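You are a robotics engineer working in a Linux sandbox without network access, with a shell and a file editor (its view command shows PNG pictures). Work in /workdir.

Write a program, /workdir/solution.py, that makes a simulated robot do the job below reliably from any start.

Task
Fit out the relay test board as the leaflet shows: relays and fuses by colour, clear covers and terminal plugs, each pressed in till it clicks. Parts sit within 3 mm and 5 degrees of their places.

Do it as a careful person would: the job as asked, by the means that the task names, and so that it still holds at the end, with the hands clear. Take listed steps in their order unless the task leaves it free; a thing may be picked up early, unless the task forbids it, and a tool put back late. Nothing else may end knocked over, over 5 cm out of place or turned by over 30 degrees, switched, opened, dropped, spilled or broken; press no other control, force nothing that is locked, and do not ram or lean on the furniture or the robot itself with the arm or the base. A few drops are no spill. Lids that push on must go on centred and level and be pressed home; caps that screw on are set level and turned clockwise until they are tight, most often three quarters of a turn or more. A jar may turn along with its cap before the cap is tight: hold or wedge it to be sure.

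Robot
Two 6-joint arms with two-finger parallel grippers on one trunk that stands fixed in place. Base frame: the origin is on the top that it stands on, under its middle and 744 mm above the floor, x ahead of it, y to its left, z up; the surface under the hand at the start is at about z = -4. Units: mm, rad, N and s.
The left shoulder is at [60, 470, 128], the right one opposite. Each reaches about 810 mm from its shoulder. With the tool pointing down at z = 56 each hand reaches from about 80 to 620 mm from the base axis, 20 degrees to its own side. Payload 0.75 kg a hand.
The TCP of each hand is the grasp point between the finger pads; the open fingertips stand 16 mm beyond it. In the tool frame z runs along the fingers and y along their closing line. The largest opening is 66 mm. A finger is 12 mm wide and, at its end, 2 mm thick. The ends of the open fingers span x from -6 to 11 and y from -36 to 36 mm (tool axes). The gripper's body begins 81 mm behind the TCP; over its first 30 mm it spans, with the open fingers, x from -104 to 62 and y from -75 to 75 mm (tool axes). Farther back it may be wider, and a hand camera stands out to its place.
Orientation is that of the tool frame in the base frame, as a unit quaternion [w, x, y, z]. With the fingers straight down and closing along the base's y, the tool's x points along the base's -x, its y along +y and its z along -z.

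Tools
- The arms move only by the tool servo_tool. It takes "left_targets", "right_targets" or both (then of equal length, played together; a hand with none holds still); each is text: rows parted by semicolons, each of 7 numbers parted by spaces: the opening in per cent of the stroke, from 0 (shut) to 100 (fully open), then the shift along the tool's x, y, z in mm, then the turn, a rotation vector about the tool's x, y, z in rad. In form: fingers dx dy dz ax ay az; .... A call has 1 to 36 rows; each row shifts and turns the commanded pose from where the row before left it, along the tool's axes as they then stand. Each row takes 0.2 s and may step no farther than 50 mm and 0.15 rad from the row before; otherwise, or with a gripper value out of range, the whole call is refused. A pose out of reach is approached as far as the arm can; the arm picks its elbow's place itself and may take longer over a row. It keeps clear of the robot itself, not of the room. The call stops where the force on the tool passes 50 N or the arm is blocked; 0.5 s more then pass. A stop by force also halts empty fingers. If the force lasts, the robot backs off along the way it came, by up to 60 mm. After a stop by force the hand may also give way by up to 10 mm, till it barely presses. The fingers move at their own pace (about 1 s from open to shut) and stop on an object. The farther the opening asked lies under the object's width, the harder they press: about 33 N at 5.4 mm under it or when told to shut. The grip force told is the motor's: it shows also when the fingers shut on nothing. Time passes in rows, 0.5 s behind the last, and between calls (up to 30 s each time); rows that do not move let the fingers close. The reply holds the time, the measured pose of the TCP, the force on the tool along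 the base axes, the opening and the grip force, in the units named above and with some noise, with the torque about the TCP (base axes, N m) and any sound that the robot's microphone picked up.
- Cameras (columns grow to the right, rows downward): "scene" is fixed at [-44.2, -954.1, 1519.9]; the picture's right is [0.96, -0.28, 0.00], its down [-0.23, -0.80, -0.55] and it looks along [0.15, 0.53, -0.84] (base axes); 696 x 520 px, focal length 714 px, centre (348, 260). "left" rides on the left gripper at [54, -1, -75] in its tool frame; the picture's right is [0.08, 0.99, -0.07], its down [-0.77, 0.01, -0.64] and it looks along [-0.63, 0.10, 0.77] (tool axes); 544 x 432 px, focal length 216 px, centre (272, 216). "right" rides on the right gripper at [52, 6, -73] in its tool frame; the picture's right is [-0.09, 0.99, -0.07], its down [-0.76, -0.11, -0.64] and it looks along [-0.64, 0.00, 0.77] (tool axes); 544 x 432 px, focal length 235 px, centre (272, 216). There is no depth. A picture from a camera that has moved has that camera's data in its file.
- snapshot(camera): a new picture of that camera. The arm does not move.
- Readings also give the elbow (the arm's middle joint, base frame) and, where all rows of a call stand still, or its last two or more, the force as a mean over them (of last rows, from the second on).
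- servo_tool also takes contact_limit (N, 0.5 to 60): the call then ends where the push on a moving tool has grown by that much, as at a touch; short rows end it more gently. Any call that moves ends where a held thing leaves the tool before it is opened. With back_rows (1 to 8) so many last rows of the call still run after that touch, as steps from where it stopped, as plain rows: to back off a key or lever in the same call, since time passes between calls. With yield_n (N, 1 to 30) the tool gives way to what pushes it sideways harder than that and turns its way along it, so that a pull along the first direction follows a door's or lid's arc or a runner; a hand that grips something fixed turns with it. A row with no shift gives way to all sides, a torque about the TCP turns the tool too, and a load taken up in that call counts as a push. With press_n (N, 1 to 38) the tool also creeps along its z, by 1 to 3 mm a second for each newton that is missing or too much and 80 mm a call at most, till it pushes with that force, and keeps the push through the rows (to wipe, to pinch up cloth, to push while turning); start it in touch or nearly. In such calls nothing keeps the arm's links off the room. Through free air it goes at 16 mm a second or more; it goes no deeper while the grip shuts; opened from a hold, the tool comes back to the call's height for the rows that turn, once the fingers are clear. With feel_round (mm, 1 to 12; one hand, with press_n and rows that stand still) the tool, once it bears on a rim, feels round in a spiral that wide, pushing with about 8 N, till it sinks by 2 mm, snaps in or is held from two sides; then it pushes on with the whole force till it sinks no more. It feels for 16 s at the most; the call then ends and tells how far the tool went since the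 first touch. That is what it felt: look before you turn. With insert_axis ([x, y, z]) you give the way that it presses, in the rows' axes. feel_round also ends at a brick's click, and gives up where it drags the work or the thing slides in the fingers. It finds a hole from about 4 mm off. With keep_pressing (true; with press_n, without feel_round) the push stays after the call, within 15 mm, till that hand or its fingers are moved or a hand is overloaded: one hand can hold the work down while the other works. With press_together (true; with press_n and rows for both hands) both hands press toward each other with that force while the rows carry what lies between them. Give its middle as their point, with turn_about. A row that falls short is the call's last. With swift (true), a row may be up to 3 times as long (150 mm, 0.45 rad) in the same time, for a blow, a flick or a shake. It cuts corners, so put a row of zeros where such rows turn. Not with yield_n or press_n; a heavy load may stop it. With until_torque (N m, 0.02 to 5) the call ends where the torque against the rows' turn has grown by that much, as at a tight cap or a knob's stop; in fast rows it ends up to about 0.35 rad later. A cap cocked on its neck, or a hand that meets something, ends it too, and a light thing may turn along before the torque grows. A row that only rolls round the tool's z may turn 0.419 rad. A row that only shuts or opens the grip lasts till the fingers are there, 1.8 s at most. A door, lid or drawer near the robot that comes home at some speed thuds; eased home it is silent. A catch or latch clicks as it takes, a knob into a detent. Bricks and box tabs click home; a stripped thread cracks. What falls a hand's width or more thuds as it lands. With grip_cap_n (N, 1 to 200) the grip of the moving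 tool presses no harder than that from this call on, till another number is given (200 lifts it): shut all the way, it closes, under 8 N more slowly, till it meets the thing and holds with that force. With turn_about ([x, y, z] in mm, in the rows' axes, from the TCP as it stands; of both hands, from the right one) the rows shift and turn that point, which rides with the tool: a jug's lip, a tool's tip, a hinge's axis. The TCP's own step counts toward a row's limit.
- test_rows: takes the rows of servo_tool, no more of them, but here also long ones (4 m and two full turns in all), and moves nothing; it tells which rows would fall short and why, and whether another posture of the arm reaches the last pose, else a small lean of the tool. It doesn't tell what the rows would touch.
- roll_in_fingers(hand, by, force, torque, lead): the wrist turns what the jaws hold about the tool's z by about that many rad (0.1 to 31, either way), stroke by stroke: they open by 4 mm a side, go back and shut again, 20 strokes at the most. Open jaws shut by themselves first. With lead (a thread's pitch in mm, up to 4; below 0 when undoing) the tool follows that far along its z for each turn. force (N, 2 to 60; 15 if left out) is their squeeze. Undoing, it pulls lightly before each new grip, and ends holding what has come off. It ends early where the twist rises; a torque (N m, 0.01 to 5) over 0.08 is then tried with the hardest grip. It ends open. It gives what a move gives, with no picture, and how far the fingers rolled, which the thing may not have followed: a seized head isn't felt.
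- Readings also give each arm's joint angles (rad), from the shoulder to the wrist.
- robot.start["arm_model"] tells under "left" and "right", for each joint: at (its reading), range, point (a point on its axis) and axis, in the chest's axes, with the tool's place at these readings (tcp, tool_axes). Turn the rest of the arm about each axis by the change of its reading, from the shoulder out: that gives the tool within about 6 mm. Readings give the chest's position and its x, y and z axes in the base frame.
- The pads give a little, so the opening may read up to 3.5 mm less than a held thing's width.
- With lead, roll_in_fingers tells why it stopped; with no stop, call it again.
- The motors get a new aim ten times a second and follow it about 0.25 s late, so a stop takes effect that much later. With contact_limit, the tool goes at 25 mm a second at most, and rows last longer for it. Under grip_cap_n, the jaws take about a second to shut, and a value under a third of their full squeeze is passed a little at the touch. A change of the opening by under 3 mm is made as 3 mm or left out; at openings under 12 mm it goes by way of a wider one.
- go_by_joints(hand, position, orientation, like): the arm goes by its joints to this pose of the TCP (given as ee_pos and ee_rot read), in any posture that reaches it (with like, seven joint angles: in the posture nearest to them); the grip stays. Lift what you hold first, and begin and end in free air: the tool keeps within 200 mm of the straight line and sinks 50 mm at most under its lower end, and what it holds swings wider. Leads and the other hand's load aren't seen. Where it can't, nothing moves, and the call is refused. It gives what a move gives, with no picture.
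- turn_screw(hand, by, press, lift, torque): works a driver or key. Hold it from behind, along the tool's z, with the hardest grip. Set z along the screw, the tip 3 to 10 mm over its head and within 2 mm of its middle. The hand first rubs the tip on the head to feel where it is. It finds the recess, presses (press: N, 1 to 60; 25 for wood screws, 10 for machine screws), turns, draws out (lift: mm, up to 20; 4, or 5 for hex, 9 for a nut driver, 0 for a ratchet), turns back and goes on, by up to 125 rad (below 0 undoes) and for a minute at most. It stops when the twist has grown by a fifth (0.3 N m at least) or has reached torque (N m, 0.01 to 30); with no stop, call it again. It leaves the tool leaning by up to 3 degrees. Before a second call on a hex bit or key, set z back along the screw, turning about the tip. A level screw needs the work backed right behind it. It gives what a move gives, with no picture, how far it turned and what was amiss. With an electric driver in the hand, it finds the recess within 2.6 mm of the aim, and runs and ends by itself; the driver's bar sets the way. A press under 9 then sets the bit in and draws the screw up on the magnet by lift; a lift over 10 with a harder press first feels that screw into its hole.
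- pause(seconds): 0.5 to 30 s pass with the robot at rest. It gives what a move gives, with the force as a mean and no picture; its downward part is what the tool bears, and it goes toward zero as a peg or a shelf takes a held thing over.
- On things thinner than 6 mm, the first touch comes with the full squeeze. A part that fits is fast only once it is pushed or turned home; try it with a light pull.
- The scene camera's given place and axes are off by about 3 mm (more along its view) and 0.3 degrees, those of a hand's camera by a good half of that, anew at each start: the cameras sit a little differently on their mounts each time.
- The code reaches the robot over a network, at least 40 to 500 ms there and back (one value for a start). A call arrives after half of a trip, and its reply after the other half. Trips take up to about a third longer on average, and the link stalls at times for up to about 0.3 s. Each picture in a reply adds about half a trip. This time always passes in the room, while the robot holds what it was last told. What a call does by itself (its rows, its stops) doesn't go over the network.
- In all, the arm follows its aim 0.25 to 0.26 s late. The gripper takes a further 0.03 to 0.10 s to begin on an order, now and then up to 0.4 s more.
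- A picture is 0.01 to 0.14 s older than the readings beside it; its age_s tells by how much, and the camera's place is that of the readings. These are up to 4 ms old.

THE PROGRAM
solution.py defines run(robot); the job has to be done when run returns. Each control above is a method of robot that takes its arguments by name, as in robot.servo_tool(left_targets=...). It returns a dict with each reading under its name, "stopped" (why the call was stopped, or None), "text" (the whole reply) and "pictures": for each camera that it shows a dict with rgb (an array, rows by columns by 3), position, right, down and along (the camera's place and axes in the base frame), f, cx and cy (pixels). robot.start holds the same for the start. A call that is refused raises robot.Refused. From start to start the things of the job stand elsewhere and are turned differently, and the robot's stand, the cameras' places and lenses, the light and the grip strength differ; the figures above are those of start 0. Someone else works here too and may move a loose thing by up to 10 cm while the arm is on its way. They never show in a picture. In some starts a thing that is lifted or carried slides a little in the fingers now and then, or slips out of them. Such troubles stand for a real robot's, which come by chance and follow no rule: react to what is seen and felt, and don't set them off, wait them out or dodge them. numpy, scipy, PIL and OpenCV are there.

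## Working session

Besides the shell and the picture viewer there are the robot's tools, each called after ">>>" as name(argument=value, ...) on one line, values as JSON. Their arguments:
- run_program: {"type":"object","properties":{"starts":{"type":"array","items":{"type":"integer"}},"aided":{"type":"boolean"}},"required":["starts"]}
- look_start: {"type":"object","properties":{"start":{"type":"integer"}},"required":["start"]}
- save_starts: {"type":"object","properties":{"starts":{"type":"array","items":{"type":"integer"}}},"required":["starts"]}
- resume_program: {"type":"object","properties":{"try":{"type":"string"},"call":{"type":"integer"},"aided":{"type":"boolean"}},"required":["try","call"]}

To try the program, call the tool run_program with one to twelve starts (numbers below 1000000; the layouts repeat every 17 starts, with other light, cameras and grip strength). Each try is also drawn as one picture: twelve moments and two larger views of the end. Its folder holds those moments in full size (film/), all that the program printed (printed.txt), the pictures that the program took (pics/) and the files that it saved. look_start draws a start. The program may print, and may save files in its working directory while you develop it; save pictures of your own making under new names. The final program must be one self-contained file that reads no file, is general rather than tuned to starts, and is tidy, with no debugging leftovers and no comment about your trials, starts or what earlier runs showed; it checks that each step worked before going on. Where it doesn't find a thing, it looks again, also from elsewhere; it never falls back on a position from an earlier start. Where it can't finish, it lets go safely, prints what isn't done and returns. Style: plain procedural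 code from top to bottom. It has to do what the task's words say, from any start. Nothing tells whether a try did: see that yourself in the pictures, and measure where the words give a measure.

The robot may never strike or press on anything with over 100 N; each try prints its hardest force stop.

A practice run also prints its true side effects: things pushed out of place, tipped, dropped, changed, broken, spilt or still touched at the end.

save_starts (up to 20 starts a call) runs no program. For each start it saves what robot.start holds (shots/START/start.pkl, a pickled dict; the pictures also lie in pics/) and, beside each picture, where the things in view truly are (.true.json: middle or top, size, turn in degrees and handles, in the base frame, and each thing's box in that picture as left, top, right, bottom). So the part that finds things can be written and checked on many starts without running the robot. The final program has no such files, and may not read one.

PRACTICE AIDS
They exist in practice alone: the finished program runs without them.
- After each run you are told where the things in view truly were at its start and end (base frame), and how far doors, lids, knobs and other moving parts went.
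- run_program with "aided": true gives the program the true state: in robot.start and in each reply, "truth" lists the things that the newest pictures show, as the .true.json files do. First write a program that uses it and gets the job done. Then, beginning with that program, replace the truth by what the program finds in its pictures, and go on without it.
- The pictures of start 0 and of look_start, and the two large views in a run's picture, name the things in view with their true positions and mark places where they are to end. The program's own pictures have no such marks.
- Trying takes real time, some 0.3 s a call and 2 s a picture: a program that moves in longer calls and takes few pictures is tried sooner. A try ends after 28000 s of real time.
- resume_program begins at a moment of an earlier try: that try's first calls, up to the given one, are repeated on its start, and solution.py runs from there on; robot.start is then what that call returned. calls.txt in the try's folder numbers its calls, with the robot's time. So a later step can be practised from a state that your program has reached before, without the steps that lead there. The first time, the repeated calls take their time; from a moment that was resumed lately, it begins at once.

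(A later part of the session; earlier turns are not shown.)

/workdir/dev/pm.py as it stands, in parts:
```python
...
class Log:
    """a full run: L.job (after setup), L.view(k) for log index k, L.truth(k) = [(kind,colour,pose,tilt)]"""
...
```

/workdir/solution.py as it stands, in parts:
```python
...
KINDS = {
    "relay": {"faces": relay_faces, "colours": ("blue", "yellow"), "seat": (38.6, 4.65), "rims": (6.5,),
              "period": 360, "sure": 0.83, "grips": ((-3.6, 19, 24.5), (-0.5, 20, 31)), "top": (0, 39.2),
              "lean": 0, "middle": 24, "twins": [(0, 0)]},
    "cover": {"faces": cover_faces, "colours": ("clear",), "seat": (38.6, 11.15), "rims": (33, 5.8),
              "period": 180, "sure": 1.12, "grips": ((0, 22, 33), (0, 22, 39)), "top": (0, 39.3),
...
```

>>> run_program(starts=[112,113,114,115,116,117,118,119,120,121,122,123])

```text
start 112: the program ran to its end; ended at 1271 s after 598 calls; force stops 0; side effects: none; picture: runs/027_start112/film.png
truly, at the start (base frame, mm): blue relay middle [195.0, 247.0, 21.0], turned 35.0 degrees; yellow relay middle [226.0, 207.0, 21.0], turned 32.0 degrees; yellow relay middle [215.0, 296.0, 21.0], turned -28.0 degrees; blue relay middle [218.0, 144.0, 21.0], turned 137.0 degrees; relay cover middle [287.0, 320.0, 21.0], turned 114.0 degrees; relay cover middle [288.0, 265.0, 21.0], turned 179.0 degrees; relay cover middle [319.0, 204.0, 21.0], turned -31.0 degrees; relay cover middle [311.0, 152.0, 21.0], turned -133.0 degrees; red fuse middle [377.0, -348.0, 18.0], turned -93.0 degrees; red fuse middle [374.0, -399.0, 18.0], turned -93.0 degrees; blue fuse middle [379.0, -298.0, 18.0], turned -93.0 degrees; red fuse middle [372.0, -450.0, 18.0], turned -93.0 degrees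; terminal plug middle [289.0, -293.0, 15.0], turned -93.0 degrees; terminal plug middle [287.0, -344.0, 15.0], turned -93.0 degrees; terminal plug middle [284.0, -395.0, 15.0], turned -93.0 degrees; terminal plug middle [299.0, -436.0, 15.0], turned -88.0 degrees
truly, at the end (base frame, mm): blue relay middle [335.0, 10.0, 40.0], turned -84.0 degrees; yellow relay middle [346.0, -91.0, 39.0], turned -83.0 degrees; yellow relay middle [340.0, -41.0, 39.0], turned -84.0 degrees; blue relay middle [352.0, -141.0, 39.0], turned -84.0 degrees; relay cover middle [334.0, 10.0, 45.0], turned -83.0 degrees; relay cover middle [340.0, -40.0, 45.0], turned -83.0 degrees; relay cover middle [346.0, -90.0, 45.0], turned -83.0 degrees; relay cover middle [352.0, -141.0, 45.0], turned 97.0 degrees; red fuse middle [299.0, -44.0, 33.0], turned -84.0 degrees; red fuse middle [310.0, -145.0, 34.0], turned -84.0 degrees; blue fuse middle [305.0, -95.0, 34.0], turned -83.0 degrees; red fuse middle [293.0, 6.0, 34.0], turned -84.0 degrees; terminal plug middle [263.0, -49.0, 30.0], turned -84.0 degrees; terminal plug middle [257.0, 1.0, 30.0], turned -84.0 degrees; terminal plug middle [268.0, -99.0, 30.0], turned -83.0 degrees; terminal plug middle [274.0, -150.0, 30.0], turned -83.0 degrees
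All parts are fitted.

start 113: the program ran to its end; ended at 1098 s after 536 calls; force stops 0; side effects: none; picture: runs/027_start113/film.png
truly, at the start (base frame, mm): blue relay middle [198.0, 241.0, 22.0], turned -27.0 degrees; yellow relay middle [177.0, 308.0, 22.0], turned -173.0 degrees; yellow relay middle [192.0, 136.0, 22.0], turned 77.0 degrees; blue relay middle [201.0, 180.0, 22.0], turned 71.0 degrees; relay cover middle [279.0, 314.0, 22.0], turned 11.0 degrees; relay cover middle [285.0, 255.0, 22.0], turned 5.0 degrees; relay cover middle [292.0, 197.0, 22.0], turned 14.0 degrees; relay cover middle [298.0, 139.0, 22.0], turned -100.0 degrees; red fuse middle [374.0, -317.0, 19.0], turned -83.0 degrees; red fuse middle [368.0, -387.0, 18.0], turned 112.0 degrees; blue fuse middle [366.0, -259.0, 19.0], turned -83.0 degrees; red fuse middle [388.0, -433.0, 19.0], turned -83.0 degrees; terminal plug middle [264.0, -272.0, 15.0], turned -83.0 degrees; terminal plug middle [271.0, -330.0, 15.0], turned -83.0 degrees; terminal plug middle [278.0, -387.0, 15.0], turned -83.0 degrees; terminal plug middle [285.0, -445.0, 15.0], turned -83.0 degrees
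truly, at the end (base frame, mm): blue relay middle [313.0, 24.0, 43.0], turned -82.0 degrees; yellow relay middle [320.0, -34.0, 43.0], turned -83.0 degrees; yellow relay middle [328.0, -91.0, 43.0], turned -83.0 degrees; blue relay middle [335.0, -149.0, 43.0], turned -83.0 degrees; relay cover middle [313.0, 25.0, 50.0], turned -83.0 degrees; relay cover middle [320.0, -33.0, 50.0], turned 97.0 degrees; relay cover middle [328.0, -91.0, 50.0], turned -83.0 degrees; relay cover middle [335.0, -149.0, 50.0], turned -83.0 degrees; red fuse middle [266.0, 18.0, 36.0], turned -83.0 degrees; red fuse middle [288.0, -154.0, 36.0], turned -82.0 degrees; blue fuse middle [281.0, -97.0, 36.0], turned -83.0 degrees; red fuse middle [273.0, -38.0, 36.0], turned -83.0 degrees; terminal plug middle [232.0, -44.0, 33.0], turned -83.0 degrees; terminal plug middle [224.0, 13.0, 33.0], turned -83.0 degrees; terminal plug middle [239.0, -102.0, 33.0], turned -82.0 degrees; terminal plug middle [246.0, -160.0, 33.0], turned -82.0 degrees
All parts are fitted.

start 114: the program ran to its end; ended at 1029 s after 531 calls; force stops 0; side effects: none; picture: runs/027_start114/film.png
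truly, at the start (base frame, mm): blue relay middle [232.0, 386.0, 19.0], turned 149.0 degrees; yellow relay middle [262.0, 329.0, 19.0], turned -96.0 degrees; yellow relay middle [272.0, 216.0, 19.0], turned 14.0 degrees; blue relay middle [238.0, 270.0, 19.0], turned 79.0 degrees; relay cover middle [340.0, 387.0, 19.0], turned 65.0 degrees; relay cover middle [360.0, 333.0, 19.0], turned 97.0 degrees; relay cover middle [353.0, 281.0, 19.0], turned 4.0 degrees; relay cover middle [374.0, 221.0, 19.0], turned -96.0 degrees; red fuse middle [231.0, -182.0, 16.0], turned -41.0 degrees; red fuse middle [269.0, -215.0, 16.0], turned -41.0 degrees; blue fuse middle [193.0, -149.0, 16.0], turned -41.0 degrees; red fuse middle [308.0, -249.0, 16.0], turned -41.0 degrees; terminal plug middle [134.0, -217.0, 13.0], turned -41.0 degrees; terminal plug middle [172.0, -250.0, 13.0], turned -41.0 degrees; terminal plug middle [210.0, -283.0, 13.0], turned -41.0 degrees; terminal plug middle [249.0, -317.0, 13.0], turned -41.0 degrees
truly, at the end (base frame, mm): blue relay middle [331.0, -27.0, 37.0], turned -83.0 degrees; yellow relay middle [317.0, 74.0, 37.0], turned -83.0 degrees; yellow relay middle [324.0, 23.0, 37.0], turned -84.0 degrees; blue relay middle [311.0, 124.0, 37.0], turned -84.0 degrees; relay cover middle [311.0, 124.0, 43.0], turned 98.0 degrees; relay cover middle [317.0, 74.0, 43.0], turned 98.0 degrees; relay cover middle [324.0, 23.0, 43.0], turned 98.0 degrees; relay cover middle [331.0, -27.0, 43.0], turned -82.0 degrees; red fuse middle [290.0, -32.0, 31.0], turned -83.0 degrees; red fuse middle [270.0, 118.0, 31.0], turned -83.0 degrees; blue fuse middle [283.0, 19.0, 31.0], turned -82.0 degrees; red fuse middle [276.0, 69.0, 31.0], turned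 -82.0 degrees; terminal plug middle [247.0, 13.0, 28.0], turned -82.0 degrees; terminal plug middle [240.0, 64.0, 28.0], turned -82.0 degrees; terminal plug middle [253.0, -37.0, 28.0], turned -82.0 degrees; terminal plug middle [233.0, 114.0, 28.0], turned -83.0 degrees
All parts are fitted.

start 115: the program ran to its end; ended at 1160 s after 546 calls; force stops 0; side effects: none; picture: runs/027_start115/film.png
truly, at the start (base frame, mm): blue relay middle [105.0, 316.0, 19.0], turned 163.0 degrees; yellow relay middle [97.0, 252.0, 19.0], turned -44.0 degrees; yellow relay middle [106.0, 200.0, 19.0], turned -83.0 degrees; blue relay middle [134.0, 145.0, 19.0], turned 10.0 degrees; relay cover middle [194.0, 346.0, 19.0], turned -8.0 degrees; relay cover middle [211.0, 290.0, 19.0], turned 26.0 degrees; relay cover middle [214.0, 233.0, 19.0], turned 135.0 degrees; relay cover middle [229.0, 180.0, 19.0], turned -173.0 degrees; red fuse middle [356.0, -270.0, 16.0], turned -81.0 degrees; red fuse middle [364.0, -320.0, 16.0], turned 99.0 degrees; blue fuse middle [349.0, -220.0, 16.0], turned -81.0 degrees; red fuse middle [372.0, -370.0, 16.0], turned -81.0 degrees; terminal plug middle [261.0, -234.0, 13.0], turned -81.0 degrees; terminal plug middle [268.0, -284.0, 13.0], turned -81.0 degrees; terminal plug middle [276.0, -333.0, 13.0], turned -81.0 degrees; terminal plug middle [283.0, -383.0, 13.0], turned -81.0 degrees
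truly, at the end (base frame, mm): blue relay middle [224.0, 46.0, 37.0], turned -79.0 degrees; yellow relay middle [244.0, -52.0, 37.0], turned -79.0 degrees; yellow relay middle [234.0, -3.0, 37.0], turned -80.0 degrees; blue relay middle [253.0, -101.0, 38.0], turned -79.0 degrees; relay cover middle [224.0, 46.0, 43.0], turned -79.0 degrees; relay cover middle [234.0, -3.0, 43.0], turned 101.0 degrees; relay cover middle [244.0, -52.0, 43.0], turned -79.0 degrees; relay cover middle [254.0, -101.0, 43.0], turned 101.0 degrees; red fuse middle [194.0, -11.0, 31.0], turned -79.0 degrees; red fuse middle [184.0, 38.0, 32.0], turned 102.0 degrees; blue fuse middle [204.0, -60.0, 31.0], turned -79.0 degrees; red fuse middle [213.0, -109.0, 31.0], turned -78.0 degrees; terminal plug middle [168.0, -67.0, 28.0], turned -78.0 degrees; terminal plug middle [148.0, 31.0, 28.0], turned -79.0 degrees; terminal plug middle [178.0, -117.0, 28.0], turned -79.0 degrees; terminal plug middle [158.0, -18.0, 28.0], turned -78.0 degrees
All parts are fitted.

start 116: the program ran to its end; ended at 1188 s after 570 calls; force stops 0; side effects: none; picture: runs/027_start116/film.png
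truly, at the start (base frame, mm): blue relay middle [90.0, 258.0, 20.0], turned -118.0 degrees; yellow relay middle [136.0, 208.0, 20.0], turned -10.0 degrees; yellow relay middle [165.0, 151.0, 20.0], turned -113.0 degrees; blue relay middle [189.0, 85.0, 20.0], turned -153.0 degrees; relay cover middle [168.0, 298.0, 20.0], turned -72.0 degrees; relay cover middle [185.0, 242.0, 20.0], turned 88.0 degrees; relay cover middle [225.0, 190.0, 20.0], turned 0.0 degrees; relay cover middle [274.0, 135.0, 20.0], turned -155.0 degrees; red fuse middle [359.0, -322.0, 17.0], turned -72.0 degrees; red fuse middle [376.0, -373.0, 17.0], turned -72.0 degrees; blue fuse middle [342.0, -270.0, 17.0], turned -72.0 degrees; red fuse middle [393.0, -425.0, 17.0], turned -72.0 degrees; terminal plug middle [250.0, -300.0, 13.0], turned -72.0 degrees; terminal plug middle [267.0, -352.0, 13.0], turned -72.0 degrees; terminal plug middle [284.0, -404.0, 13.0], turned -72.0 degrees; terminal plug middle [319.0, -450.0, 13.0], turned -65.0 degrees
truly, at the end (base frame, mm): blue relay middle [315.0, 7.0, 40.0], turned -87.0 degrees; yellow relay middle [320.0, -102.0, 40.0], turned -87.0 degrees; yellow relay middle [317.0, -47.0, 40.0], turned -88.0 degrees; blue relay middle [323.0, -156.0, 40.0], turned -88.0 degrees; relay cover middle [315.0, 8.0, 46.0], turned -87.0 degrees; relay cover middle [318.0, -47.0, 46.0], turned -88.0 degrees; relay cover middle [320.0, -101.0, 46.0], turned -87.0 degrees; relay cover middle [323.0, -156.0, 46.0], turned 93.0 degrees; red fuse middle [278.0, -158.0, 33.0], turned -87.0 degrees; red fuse middle [273.0, -48.0, 33.0], turned -86.0 degrees; blue fuse middle [276.0, -103.0, 33.0], turned -88.0 degrees; red fuse middle [271.0, 6.0, 33.0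], turned -88.0 degrees; terminal plug middle [236.0, -105.0, 30.0], turned -88.0 degrees; terminal plug middle [234.0, -51.0, 30.0], turned -88.0 degrees; terminal plug middle [232.0, 4.0, 30.0], turned -88.0 degrees; terminal plug middle [239.0, -160.0, 30.0], turned -87.0 degrees
All parts are fitted.

start 117: the program ran to its end; ended at 1208 s after 595 calls; force stops 1, the hardest at 50 N; side effects: none; picture: runs/027_start117/film.png
truly, at the start (base frame, mm): blue relay middle [424.0, -382.0, 17.0], turned -105.0 degrees; yellow relay middle [426.0, -328.0, 17.0], turned -70.0 degrees; yellow relay middle [424.0, -268.0, 17.0], turned 114.0 degrees; blue relay middle [432.0, -446.0, 17.0], turned 117.0 degrees; relay cover middle [335.0, -441.0, 17.0], turned -79.0 degrees; relay cover middle [345.0, -392.0, 17.0], turned 86.0 degrees; relay cover middle [356.0, -338.0, 17.0], turned -78.0 degrees; relay cover middle [347.0, -274.0, 17.0], turned -83.0 degrees; red fuse middle [195.0, 235.0, 15.0], turned 94.0 degrees; red fuse middle [192.0, 289.0, 15.0], turned 94.0 degrees; blue fuse middle [198.0, 180.0, 15.0], turned 94.0 degrees; red fuse middle [188.0, 344.0, 15.0], turned 94.0 degrees; terminal plug middle [295.0, 186.0, 11.0], turned 94.0 degrees; terminal plug middle [272.0, 239.0, 11.0], turned 106.0 degrees; terminal plug middle [288.0, 295.0, 11.0], turned 94.0 degrees; terminal plug middle [285.0, 350.0, 11.0], turned 94.0 degrees
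truly, at the end (base frame, mm): blue relay middle [289.0, 31.0, 37.0], turned -76.0 degrees; yellow relay middle [302.0, -22.0, 37.0], turned -76.0 degrees; yellow relay middle [315.0, -75.0, 37.0], turned -76.0 degrees; blue relay middle [328.0, -128.0, 37.0], turned -76.0 degrees; relay cover middle [289.0, 31.0, 44.0], turned -76.0 degrees; relay cover middle [302.0, -22.0, 44.0], turned -76.0 degrees; relay cover middle [315.0, -75.0, 44.0], turned -76.0 degrees; relay cover middle [328.0, -128.0, 44.0], turned 104.0 degrees; red fuse middle [246.0, 21.0, 31.0], turned 104.0 degrees; red fuse middle [259.0, -32.0, 31.0], turned 104.0 degrees; blue fuse middle [272.0, -86.0, 31.0], turned 103.0 degrees; red fuse middle [285.0, -139.0, 31.0], turned 103.0 degrees; terminal plug middle [221.0, -42.0, 27.0], turned -76.0 degrees; terminal plug middle [247.0, -148.0, 27.0], turned -77.0 degrees; terminal plug middle [208.0, 11.0, 27.0], turned -76.0 degrees; terminal plug middle [234.0, -95.0, 27.0], turned -77.0 degrees
All parts are fitted.

start 118: the program ran to its end; ended at 980 s after 502 calls; force stops 0; side effects: none; picture: runs/027_start118/film.png
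truly, at the start (base frame, mm): blue relay middle [167.0, 163.0, 20.0], turned 151.0 degrees; yellow relay middle [170.0, 220.0, 20.0], turned 27.0 degrees; yellow relay middle [154.0, 286.0, 20.0], turned 32.0 degrees; blue relay middle [152.0, 342.0, 20.0], turned 86.0 degrees; relay cover middle [224.0, 359.0, 20.0], turned -19.0 degrees; relay cover middle [232.0, 301.0, 20.0], turned -101.0 degrees; relay cover middle [245.0, 249.0, 20.0], turned -113.0 degrees; relay cover middle [275.0, 193.0, 20.0], turned 105.0 degrees; red fuse middle [343.0, -218.0, 18.0], turned -79.0 degrees; red fuse middle [353.0, -270.0, 18.0], turned -79.0 degrees; blue fuse middle [333.0, -166.0, 18.0], turned -79.0 degrees; red fuse middle [355.0, -339.0, 17.0], turned 114.0 degrees; terminal plug middle [240.0, -183.0, 14.0], turned -79.0 degrees; terminal plug middle [250.0, -235.0, 14.0], turned -79.0 degrees; terminal plug middle [260.0, -287.0, 14.0], turned -79.0 degrees; terminal plug middle [270.0, -339.0, 14.0], turned -79.0 degrees
truly, at the end (base frame, mm): blue relay middle [290.0, -62.0, 40.0], turned -77.0 degrees; yellow relay middle [267.0, 41.0, 39.0], turned -77.0 degrees; yellow relay middle [279.0, -10.0, 40.0], turned -77.0 degrees; blue relay middle [255.0, 93.0, 39.0], turned -77.0 degrees; relay cover middle [255.0, 93.0, 46.0], turned 103.0 degrees; relay cover middle [267.0, 42.0, 46.0], turned 103.0 degrees; relay cover middle [279.0, -10.0, 46.0], turned -77.0 degrees; relay cover middle [291.0, -62.0, 46.0], turned 104.0 degrees; red fuse middle [212.0, 84.0, 33.0], turned -77.0 degrees; red fuse middle [225.0, 32.0, 33.0], turned -77.0 degrees; blue fuse middle [237.0, -20.0, 33.0], turned -77.0 degrees; red fuse middle [249.0, -72.0, 34.0],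 turned 103.0 degrees; terminal plug middle [212.0, -80.0, 30.0], turned -77.0 degrees; terminal plug middle [187.0, 23.0, 30.0], turned -77.0 degrees; terminal plug middle [175.0, 75.0, 30.0], turned -77.0 degrees; terminal plug middle [200.0, -29.0, 30.0], turned -77.0 degrees
All parts are fitted.

start 119: the program ran to its end; ended at 988 s after 503 calls; force stops 0; side effects: none; picture: runs/027_start119/film.png
truly, at the start (base frame, mm): blue relay middle [222.0, 337.0, 19.0], turned -119.0 degrees; yellow relay middle [256.0, 386.0, 19.0], turned -21.0 degrees; yellow relay middle [245.0, 262.0, 19.0], turned 159.0 degrees; blue relay middle [248.0, 209.0, 19.0], turned -64.0 degrees; relay cover middle [323.0, 383.0, 18.0], turned -159.0 degrees; relay cover middle [324.0, 318.0, 18.0], turned 21.0 degrees; relay cover middle [351.0, 267.0, 18.0], turned 15.0 degrees; relay cover middle [351.0, 213.0, 18.0], turned -172.0 degrees; red fuse middle [331.0, -296.0, 16.0], turned -108.0 degrees; red fuse middle [316.0, -344.0, 16.0], turned -108.0 degrees; blue fuse middle [357.0, -243.0, 16.0], turned 79.0 degrees; red fuse middle [287.0, -399.0, 15.0], turned 70.0 degrees; terminal plug middle [262.0, -220.0, 12.0], turned -108.0 degrees; terminal plug middle [246.0, -269.0, 12.0], turned -108.0 degrees; terminal plug middle [230.0, -317.0, 12.0], turned -108.0 degrees; terminal plug middle [215.0, -365.0, 12.0], turned -108.0 degrees
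truly, at the end (base frame, mm): blue relay middle [290.0, 72.0, 37.0], turned -83.0 degrees; yellow relay middle [296.0, 21.0, 37.0], turned -83.0 degrees; yellow relay middle [302.0, -28.0, 37.0], turned -83.0 degrees; blue relay middle [307.0, -79.0, 37.0], turned -84.0 degrees; relay cover middle [290.0, 72.0, 43.0], turned -83.0 degrees; relay cover middle [296.0, 22.0, 43.0], turned 97.0 degrees; relay cover middle [302.0, -28.0, 43.0], turned 97.0 degrees; relay cover middle [307.0, -79.0, 43.0], turned -84.0 degrees; red fuse middle [255.0, 18.0, 31.0], turned 97.0 degrees; red fuse middle [266.0, -83.0, 31.0], turned 96.0 degrees; blue fuse middle [261.0, -33.0, 31.0], turned 97.0 degrees; red fuse middle [249.0, 68.0, 31.0], turned -84.0 degrees; terminal plug middle [224.0, -37.0, 28.0], turned -83.0 degrees; terminal plug middle [230.0, -87.0, 28.0], turned -83.0 degrees; terminal plug middle [219.0, 13.0, 28.0], turned -83.0 degrees; terminal plug middle [213.0, 63.0, 28.0], turned -84.0 degrees
All parts are fitted.

start 120: the program ran to its end; ended at 1132 s after 602 calls; force stops 0; side effects: none; picture: runs/027_start120/film.png
truly, at the start (base frame, mm): blue relay middle [222.0, 404.0, 15.0], turned 131.0 degrees; yellow relay middle [259.0, 349.0, 15.0], turned -52.0 degrees; yellow relay middle [236.0, 282.0, 15.0], turned 0.0 degrees; blue relay middle [208.0, 235.0, 15.0], turned -148.0 degrees; relay cover middle [348.0, 389.0, 15.0], turned 122.0 degrees; relay cover middle [320.0, 332.0, 15.0], turned -126.0 degrees; relay cover middle [300.0, 283.0, 15.0], turned 30.0 degrees; relay cover middle [318.0, 218.0, 15.0], turned -31.0 degrees; red fuse middle [269.0, -247.0, 13.0], turned -87.0 degrees; red fuse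 middle [272.0, -300.0, 13.0], turned -87.0 degrees; blue fuse middle [266.0, -195.0, 13.0], turned -87.0 degrees; red fuse middle [275.0, -353.0, 13.0], turned -87.0 degrees; terminal plug middle [172.0, -200.0, 9.0], turned -87.0 degrees; terminal plug middle [175.0, -253.0, 9.0], turned -87.0 degrees; terminal plug middle [178.0, -306.0, 9.0], turned -87.0 degrees; terminal plug middle [181.0, -358.0, 9.0], turned -87.0 degrees
truly, at the end (base frame, mm): blue relay middle [304.0, 102.0, 35.0], turned -93.0 degrees; yellow relay middle [298.0, -3.0, 35.0], turned -93.0 degrees; yellow relay middle [301.0, 50.0, 35.0], turned -93.0 degrees; blue relay middle [294.0, -56.0, 35.0], turned -93.0 degrees; relay cover middle [304.0, 103.0, 41.0], turned 87.0 degrees; relay cover middle [301.0, 50.0, 41.0], turned -93.0 degrees; relay cover middle [298.0, -3.0, 41.0], turned -93.0 degrees; relay cover middle [294.0, -56.0, 41.0], turned 87.0 degrees; red fuse middle [251.0, -54.0, 30.0], turned -94.0 degrees; red fuse middle [258.0, 53.0, 29.0], turned -94.0 degrees; blue fuse middle [255.0, -1.0, 29.0], turned -94.0 degrees; red fuse middle [261.0, 106.0, 29.0], turned -93.0 degrees; terminal plug middle [220.0, 55.0, 25.0], turned -94.0 degrees; terminal plug middle [223.0, 108.0, 25.0], turned -94.0 degrees; terminal plug middle [213.0, -51.0, 25.0], turned -93.0 degrees; terminal plug middle [216.0, 2.0, 25.0], turned -93.0 degrees
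All parts are fitted.

start 121: the program ran to its end; ended at 1163 s after 630 calls; force stops 2, the hardest at 50 N; side effects: none; picture: runs/027_start121/film.png
truly, at the start (base frame, mm): blue relay middle [329.0, 369.0, 19.0], turned 166.0 degrees; yellow relay middle [320.0, 313.0, 19.0], turned 35.0 degrees; yellow relay middle [284.0, 256.0, 19.0], turned 10.0 degrees; blue relay middle [272.0, 209.0, 19.0], turned 156.0 degrees; relay cover middle [410.0, 367.0, 19.0], turned 100.0 degrees; relay cover middle [370.0, 312.0, 19.0], turned -81.0 degrees; relay cover middle [375.0, 253.0, 19.0], turned 98.0 degrees; relay cover middle [366.0, 185.0, 19.0], turned -60.0 degrees; red fuse middle [188.0, -188.0, 16.0], turned -73.0 degrees; red fuse middle [203.0, -236.0, 16.0], turned -73.0 degrees; blue fuse middle [174.0, -140.0, 16.0], turned -73.0 degrees; red fuse middle [218.0, -283.0, 16.0], turned -73.0 degrees; terminal plug middle [89.0, -167.0, 13.0], turned -73.0 degrees; terminal plug middle [104.0, -214.0, 13.0], turned -73.0 degrees; terminal plug middle [140.0, -263.0, 12.0], turned -82.0 degrees; terminal plug middle [154.0, -302.0, 12.0], turned -66.0 degrees
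truly, at the end (base frame, mm): blue relay middle [307.0, 91.0, 37.0], turned -100.0 degrees; yellow relay middle [299.0, 42.0, 37.0], turned -100.0 degrees; yellow relay middle [291.0, -7.0, 37.0], turned -99.0 degrees; blue relay middle [283.0, -58.0, 37.0], turned -100.0 degrees; relay cover middle [307.0, 91.0, 43.0], turned 81.0 degrees; relay cover middle [299.0, 41.0, 43.0], turned -100.0 degrees; relay cover middle [291.0, -8.0, 43.0], turned 81.0 degrees; relay cover middle [283.0, -57.0, 43.0], turned 80.0 degrees; red fuse middle [259.0, 48.0, 31.0], turned -99.0 degrees; red fuse middle [243.0, -51.0, 31.0], turned -100.0 degrees; blue fuse middle [251.0, -1.0, 31.0], turned -99.0 degrees; red fuse middle [267.0, 97.0, 31.0], turned -100.0 degrees; terminal plug middle [223.0, 54.0, 28.0], turned -99.0 degrees; terminal plug middle [215.0, 4.0, 28.0], turned -99.0 degrees; terminal plug middle [207.0, -45.0, 28.0], turned -99.0 degrees; terminal plug middle [231.0, 103.0, 28.0], turned -99.0 degrees
All parts are fitted.

start 122: the program ran to its end; ended at 1105 s after 567 calls; force stops 0; side effects: none; picture: runs/027_start122/film.png
truly, at the start (base frame, mm): blue relay middle [261.0, 277.0, 16.0], turned -89.0 degrees; yellow relay middle [303.0, 437.0, 16.0], turned -113.0 degrees; yellow relay middle [287.0, 382.0, 16.0], turned 64.0 degrees; blue relay middle [297.0, 326.0, 16.0], turned -111.0 degrees; relay cover middle [411.0, 407.0, 16.0], turned 19.0 degrees; relay cover middle [381.0, 359.0, 16.0], turned -14.0 degrees; relay cover middle [371.0, 305.0, 16.0], turned 102.0 degrees; relay cover middle [372.0, 246.0, 16.0], turned -12.0 degrees; red fuse middle [180.0, -229.0, 12.0], turned 38.0 degrees; red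 fuse middle [163.0, -275.0, 13.0], turned -126.0 degrees; blue fuse middle [222.0, -195.0, 13.0], turned -126.0 degrees; red fuse middle [134.0, -315.0, 13.0], turned -126.0 degrees; terminal plug middle [151.0, -142.0, 10.0], turned -126.0 degrees; terminal plug middle [121.0, -183.0, 10.0], turned -126.0 degrees; terminal plug middle [92.0, -223.0, 10.0], turned -126.0 degrees; terminal plug middle [62.0, -263.0, 10.0], turned -126.0 degrees
truly, at the end (base frame, mm): blue relay middle [333.0, 128.0, 34.0], turned -102.0 degrees; yellow relay middle [313.0, 30.0, 34.0], turned -102.0 degrees; yellow relay middle [323.0, 79.0, 34.0], turned -102.0 degrees; blue relay middle [303.0, -19.0, 34.0], turned -102.0 degrees; relay cover middle [333.0, 128.0, 40.0], turned 78.0 degrees; relay cover middle [323.0, 80.0, 40.0], turned 78.0 degrees; relay cover middle [313.0, 31.0, 40.0], turned 79.0 degrees; relay cover middle [303.0, -18.0, 40.0], turned -102.0 degrees; red fuse middle [263.0, -9.0, 28.0], turned -102.0 degrees; red fuse middle [294.0, 136.0, 28.0], turned 78.0 degrees; blue fuse middle [273.0, 39.0, 28.0], turned 78.0 degrees; red fuse middle [284.0, 89.0, 29.0], turned 79.0 degrees; terminal plug middle [258.0, 144.0, 25.0], turned -102.0 degrees; terminal plug middle [248.0, 95.0, 25.0], turned -102.0 degrees; terminal plug middle [238.0, 46.0, 25.0], turned -102.0 degrees; terminal plug middle [228.0, -3.0, 25.0], turned -102.0 degrees
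All parts are fitted.

start 123: the program ran to its end; ended at 926 s after 517 calls; force stops 0; side effects: none; picture: runs/027_start123/film.png
truly, at the start (base frame, mm): blue relay middle [216.0, 287.0, 14.0], turned 146.0 degrees; yellow relay middle [186.0, 184.0, 14.0], turned -91.0 degrees; yellow relay middle [192.0, 238.0, 14.0], turned -110.0 degrees; blue relay middle [201.0, 359.0, 14.0], turned -102.0 degrees; relay cover middle [275.0, 346.0, 14.0], turned 2.0 degrees; relay cover middle [281.0, 285.0, 14.0], turned 159.0 degrees; relay cover middle [279.0, 226.0, 14.0], turned 178.0 degrees; relay cover middle [278.0, 171.0, 14.0], turned 162.0 degrees; red fuse middle [295.0, -265.0, 11.0], turned -99.0 degrees; red fuse middle [286.0, -319.0, 11.0], turned -99.0 degrees; blue fuse middle [303.0, -212.0, 11.0], turned -99.0 degrees; red fuse middle [278.0, -372.0, 11.0], turned -99.0 degrees; terminal plug middle [209.0, -197.0, 8.0], turned -99.0 degrees; terminal plug middle [220.0, -250.0, 8.0], turned -105.0 degrees; terminal plug middle [192.0, -304.0, 8.0], turned -99.0 degrees; terminal plug middle [183.0, -357.0, 8.0], turned -99.0 degrees
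truly, at the end (base frame, mm): blue relay middle [282.0, 51.0, 34.0], turned -95.0 degrees; yellow relay middle [277.0, -3.0, 34.0], turned -95.0 degrees; yellow relay middle [272.0, -56.0, 34.0], turned -95.0 degrees; blue relay middle [267.0, -110.0, 34.0], turned -95.0 degrees; relay cover middle [282.0, 51.0, 40.0], turned -95.0 degrees; relay cover middle [277.0, -2.0, 40.0], turned 85.0 degrees; relay cover middle [272.0, -56.0, 40.0], turned -95.0 degrees; relay cover middle [268.0, -110.0, 40.0], turned -96.0 degrees; red fuse middle [224.0, -105.0, 27.0], turned -95.0 degrees; red fuse middle [238.0, 55.0, 27.0], turned -95.0 degrees; blue fuse middle [229.0, -52.0, 28.0], turned -95.0 degrees; red fuse middle [233.0, 2.0, 27.0], turned -95.0 degrees; terminal plug middle [200.0, 59.0, 24.0], turned -95.0 degrees; terminal plug middle [195.0, 5.0, 24.0], turned -95.0 degrees; terminal plug middle [185.0, -102.0, 24.0], turned -95.0 degrees; terminal plug middle [190.0, -49.0, 24.0], turned -95.0 degrees
All parts are fitted.
```

```bash
cd /workdir && cp solution.py tmp/solution027.py && cp -r src tmp/src027; ls runs/027_start121 runs/027_start121/film | head -40; sed -n '1,3p;150,156p' runs/027_start121/calls.txt | cut -c1-260; for d in runs/027_start*; do echo $d snap $(grep -o -w snap $d/calls.txt | wc -l) pop $(grep -o -w pop $d/calls.txt | wc -l) thud $(grep -c thud $d/calls.txt) stop $(grep -c -i stop $d/calls.txt); done
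```

```text
runs/027_start121:
calls.txt
film
film.png
pics
printed.txt
solution.py

runs/027_start121/film:
00_0s.png
01_39s.png
02_93s.png
03_165s.png
04_208s.png
05_300s.png
06_373s.png
07_513s.png
08_636s.png
09_875s.png
10_1024s.png
11_1163s.png
1 3.8 s servo_tool
2 7.8 s servo_tool
3 9.7 s servo_tool
150 349.3 s snapshot
151 351.4 s servo_tool
152 352.8 s servo_tool
153 355.2 s servo_tool
154 355.3 s snapshot
155 361.5 s servo_tool
156 363.7 s servo_tool
runs/027_start112 snap 0 pop 0 thud 0 stop 0
runs/027_start113 snap 0 pop 0 thud 0 stop 0
runs/027_start114 snap 0 pop 0 thud 0 stop 0
runs/027_start115 snap 0 pop 0 thud 0 stop 0
runs/027_start116 snap 0 pop 0 thud 0 stop 0
runs/027_start117 snap 0 pop 0 thud 0 stop 0
runs/027_start118 snap 0 pop 0 thud 0 stop 0
runs/027_start119 snap 0 pop 0 thud 0 stop 0
runs/027_start120 snap 0 pop 0 thud 0 stop 0
runs/027_start121 snap 0 pop 0 thud 0 stop 0
runs/027_start122 snap 0 pop 0 thud 0 stop 0
runs/027_start123 snap 0 pop 0 thud 0 stop 0
```

View /workdir/runs/027_start121/film.png

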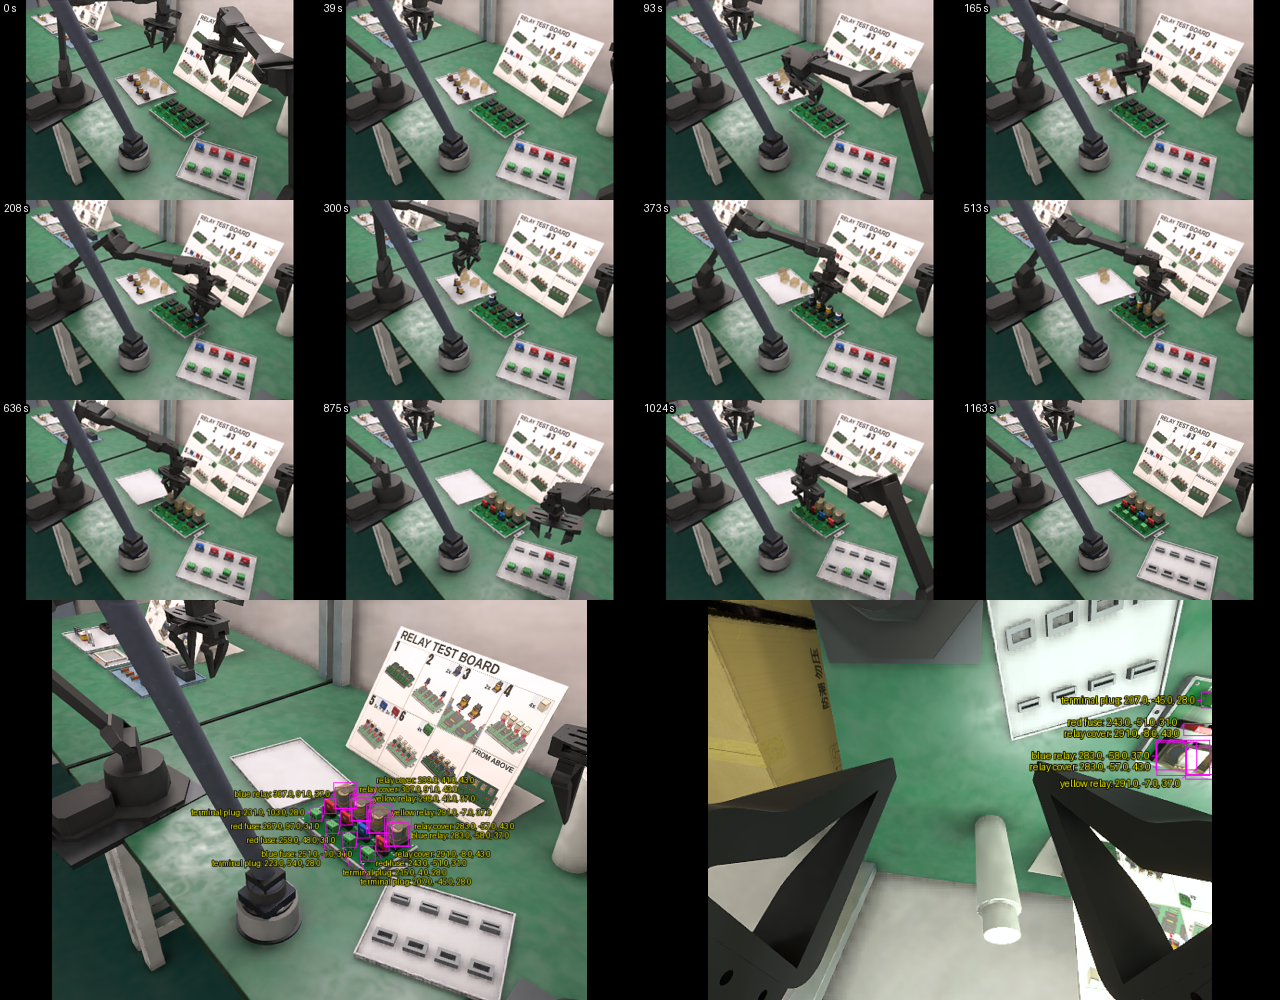

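```bash
cd /workdir && ls runs/027_start121/pics | tail -4; python - <<'E'
import glob,cv2,numpy as np
ims=[]
for d in sorted(glob.glob('runs/027_start*')):
    f=sorted(glob.glob(d+'/pics/*.png')+glob.glob(d+'/pics/*.jpg'));f=[x for x in f if 'scene' not in x]
    im=cv2.imread(f[-1])[::-1,::-1].copy();cv2.putText(im,d[-3:],(5,30),0,1,(0,0,255),2);ims.append(cv2.resize(im,None,fx=0.9,fy=0.9,interpolation=cv2.INTER_AREA));print(d,len(f),f[-1])
cv2.imwrite('tmp/a.png',np.vstack([np.hstack(ims[i:i+4]) for i in range(0,12,4)]))
E
```

```text
671_right.json
671_right.png
678_right.json
678_right.png
runs/027_start112 166 runs/027_start112/pics/645_right.png
runs/027_start113 139 runs/027_start113/pics/582_right.png
runs/027_start114 140 runs/027_start114/pics/577_right.png
runs/027_start115 144 runs/027_start115/pics/592_right.png
runs/027_start116 143 runs/027_start116/pics/615_right.png
runs/027_start117 153 runs/027_start117/pics/644_left.png
runs/027_start118 131 runs/027_start118/pics/545_right.png
runs/027_start119 134 runs/027_start119/pics/547_right.png
runs/027_start120 159 runs/027_start120/pics/649_right.png
runs/027_start121 152 runs/027_start121/pics/678_right.png
runs/027_start122 147 runs/027_start122/pics/613_right.png
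runs/027_start123 134 runs/027_start123/pics/560_right.png
```

View /workdir/tmp/a.png

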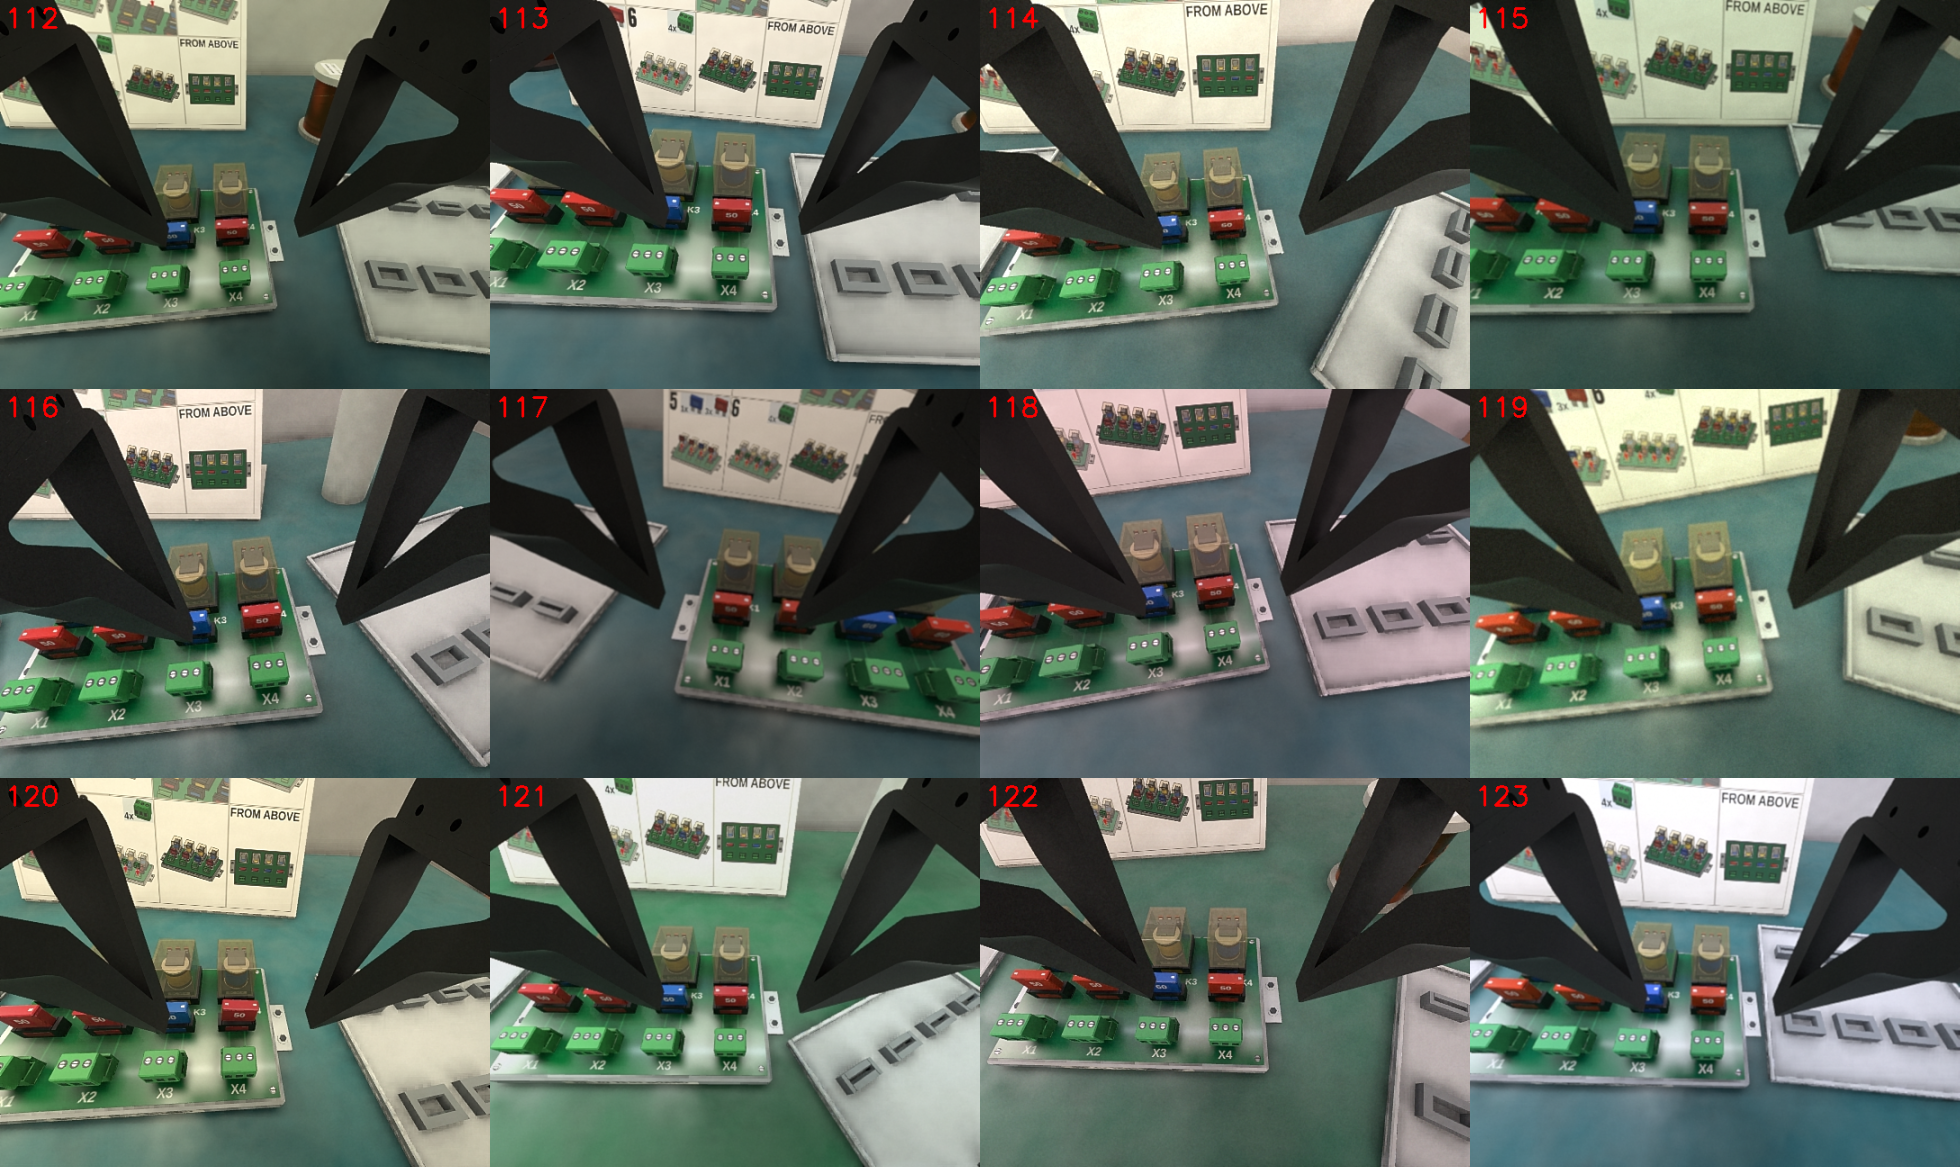

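```bash
cd /workdir && cat > tmp/tl.py <<'E'
exec(open('dev/pm.py').read())
import glob,os
for d in sorted(glob.glob('runs/026_*')):
    L=Log(os.path.basename(d));job=L.job;last={}
    for k in L.snaps:
        for t in L.L[k][1].get('truth',[]):
            kind=t['name'].split()[-1]
            for s in job['seats']:
                if s['kind']==kind and np.linalg.norm((job['board']@s['place'])[:2,3]-t['centre'][:2])<20 and t['centre'][2]<65: last[s['name']]=t['tilt']
    print(d[-7:],len(last),{k:max(v for n,v in last.items() if k in n) for k in KINDS})
E
python tmp/tl.py; cmp solution.py tmp/solution027.py && echo same
```

```text
start38 16 {'relay': 1, 'cover': 0, 'fuse': 0, 'plug': 0}
start52 16 {'relay': 0, 'cover': 0, 'fuse': 1, 'plug': 0}
start53 16 {'relay': 1, 'cover': 0, 'fuse': 1, 'plug': 0}
start54 16 {'relay': 0, 'cover': 0, 'fuse': 1, 'plug': 0}
start55 16 {'relay': 0, 'cover': 0, 'fuse': 1, 'plug': 0}
start56 16 {'relay': 1, 'cover': 0, 'fuse': 1, 'plug': 0}
start57 16 {'relay': 0, 'cover': 0, 'fuse': 1, 'plug': 0}
start58 16 {'relay': 0, 'cover': 0, 'fuse': 1, 'plug': 0}
start59 16 {'relay': 2, 'cover': 0, 'fuse': 1, 'plug': 0}
start60 16 {'relay': 0, 'cover': 0, 'fuse': 0, 'plug': 0}
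start61 16 {'relay': 0, 'cover': 0, 'fuse': 1, 'plug': 0}
start66 16 {'relay': 2, 'cover': 0, 'fuse': 1, 'plug': 0}
same
```

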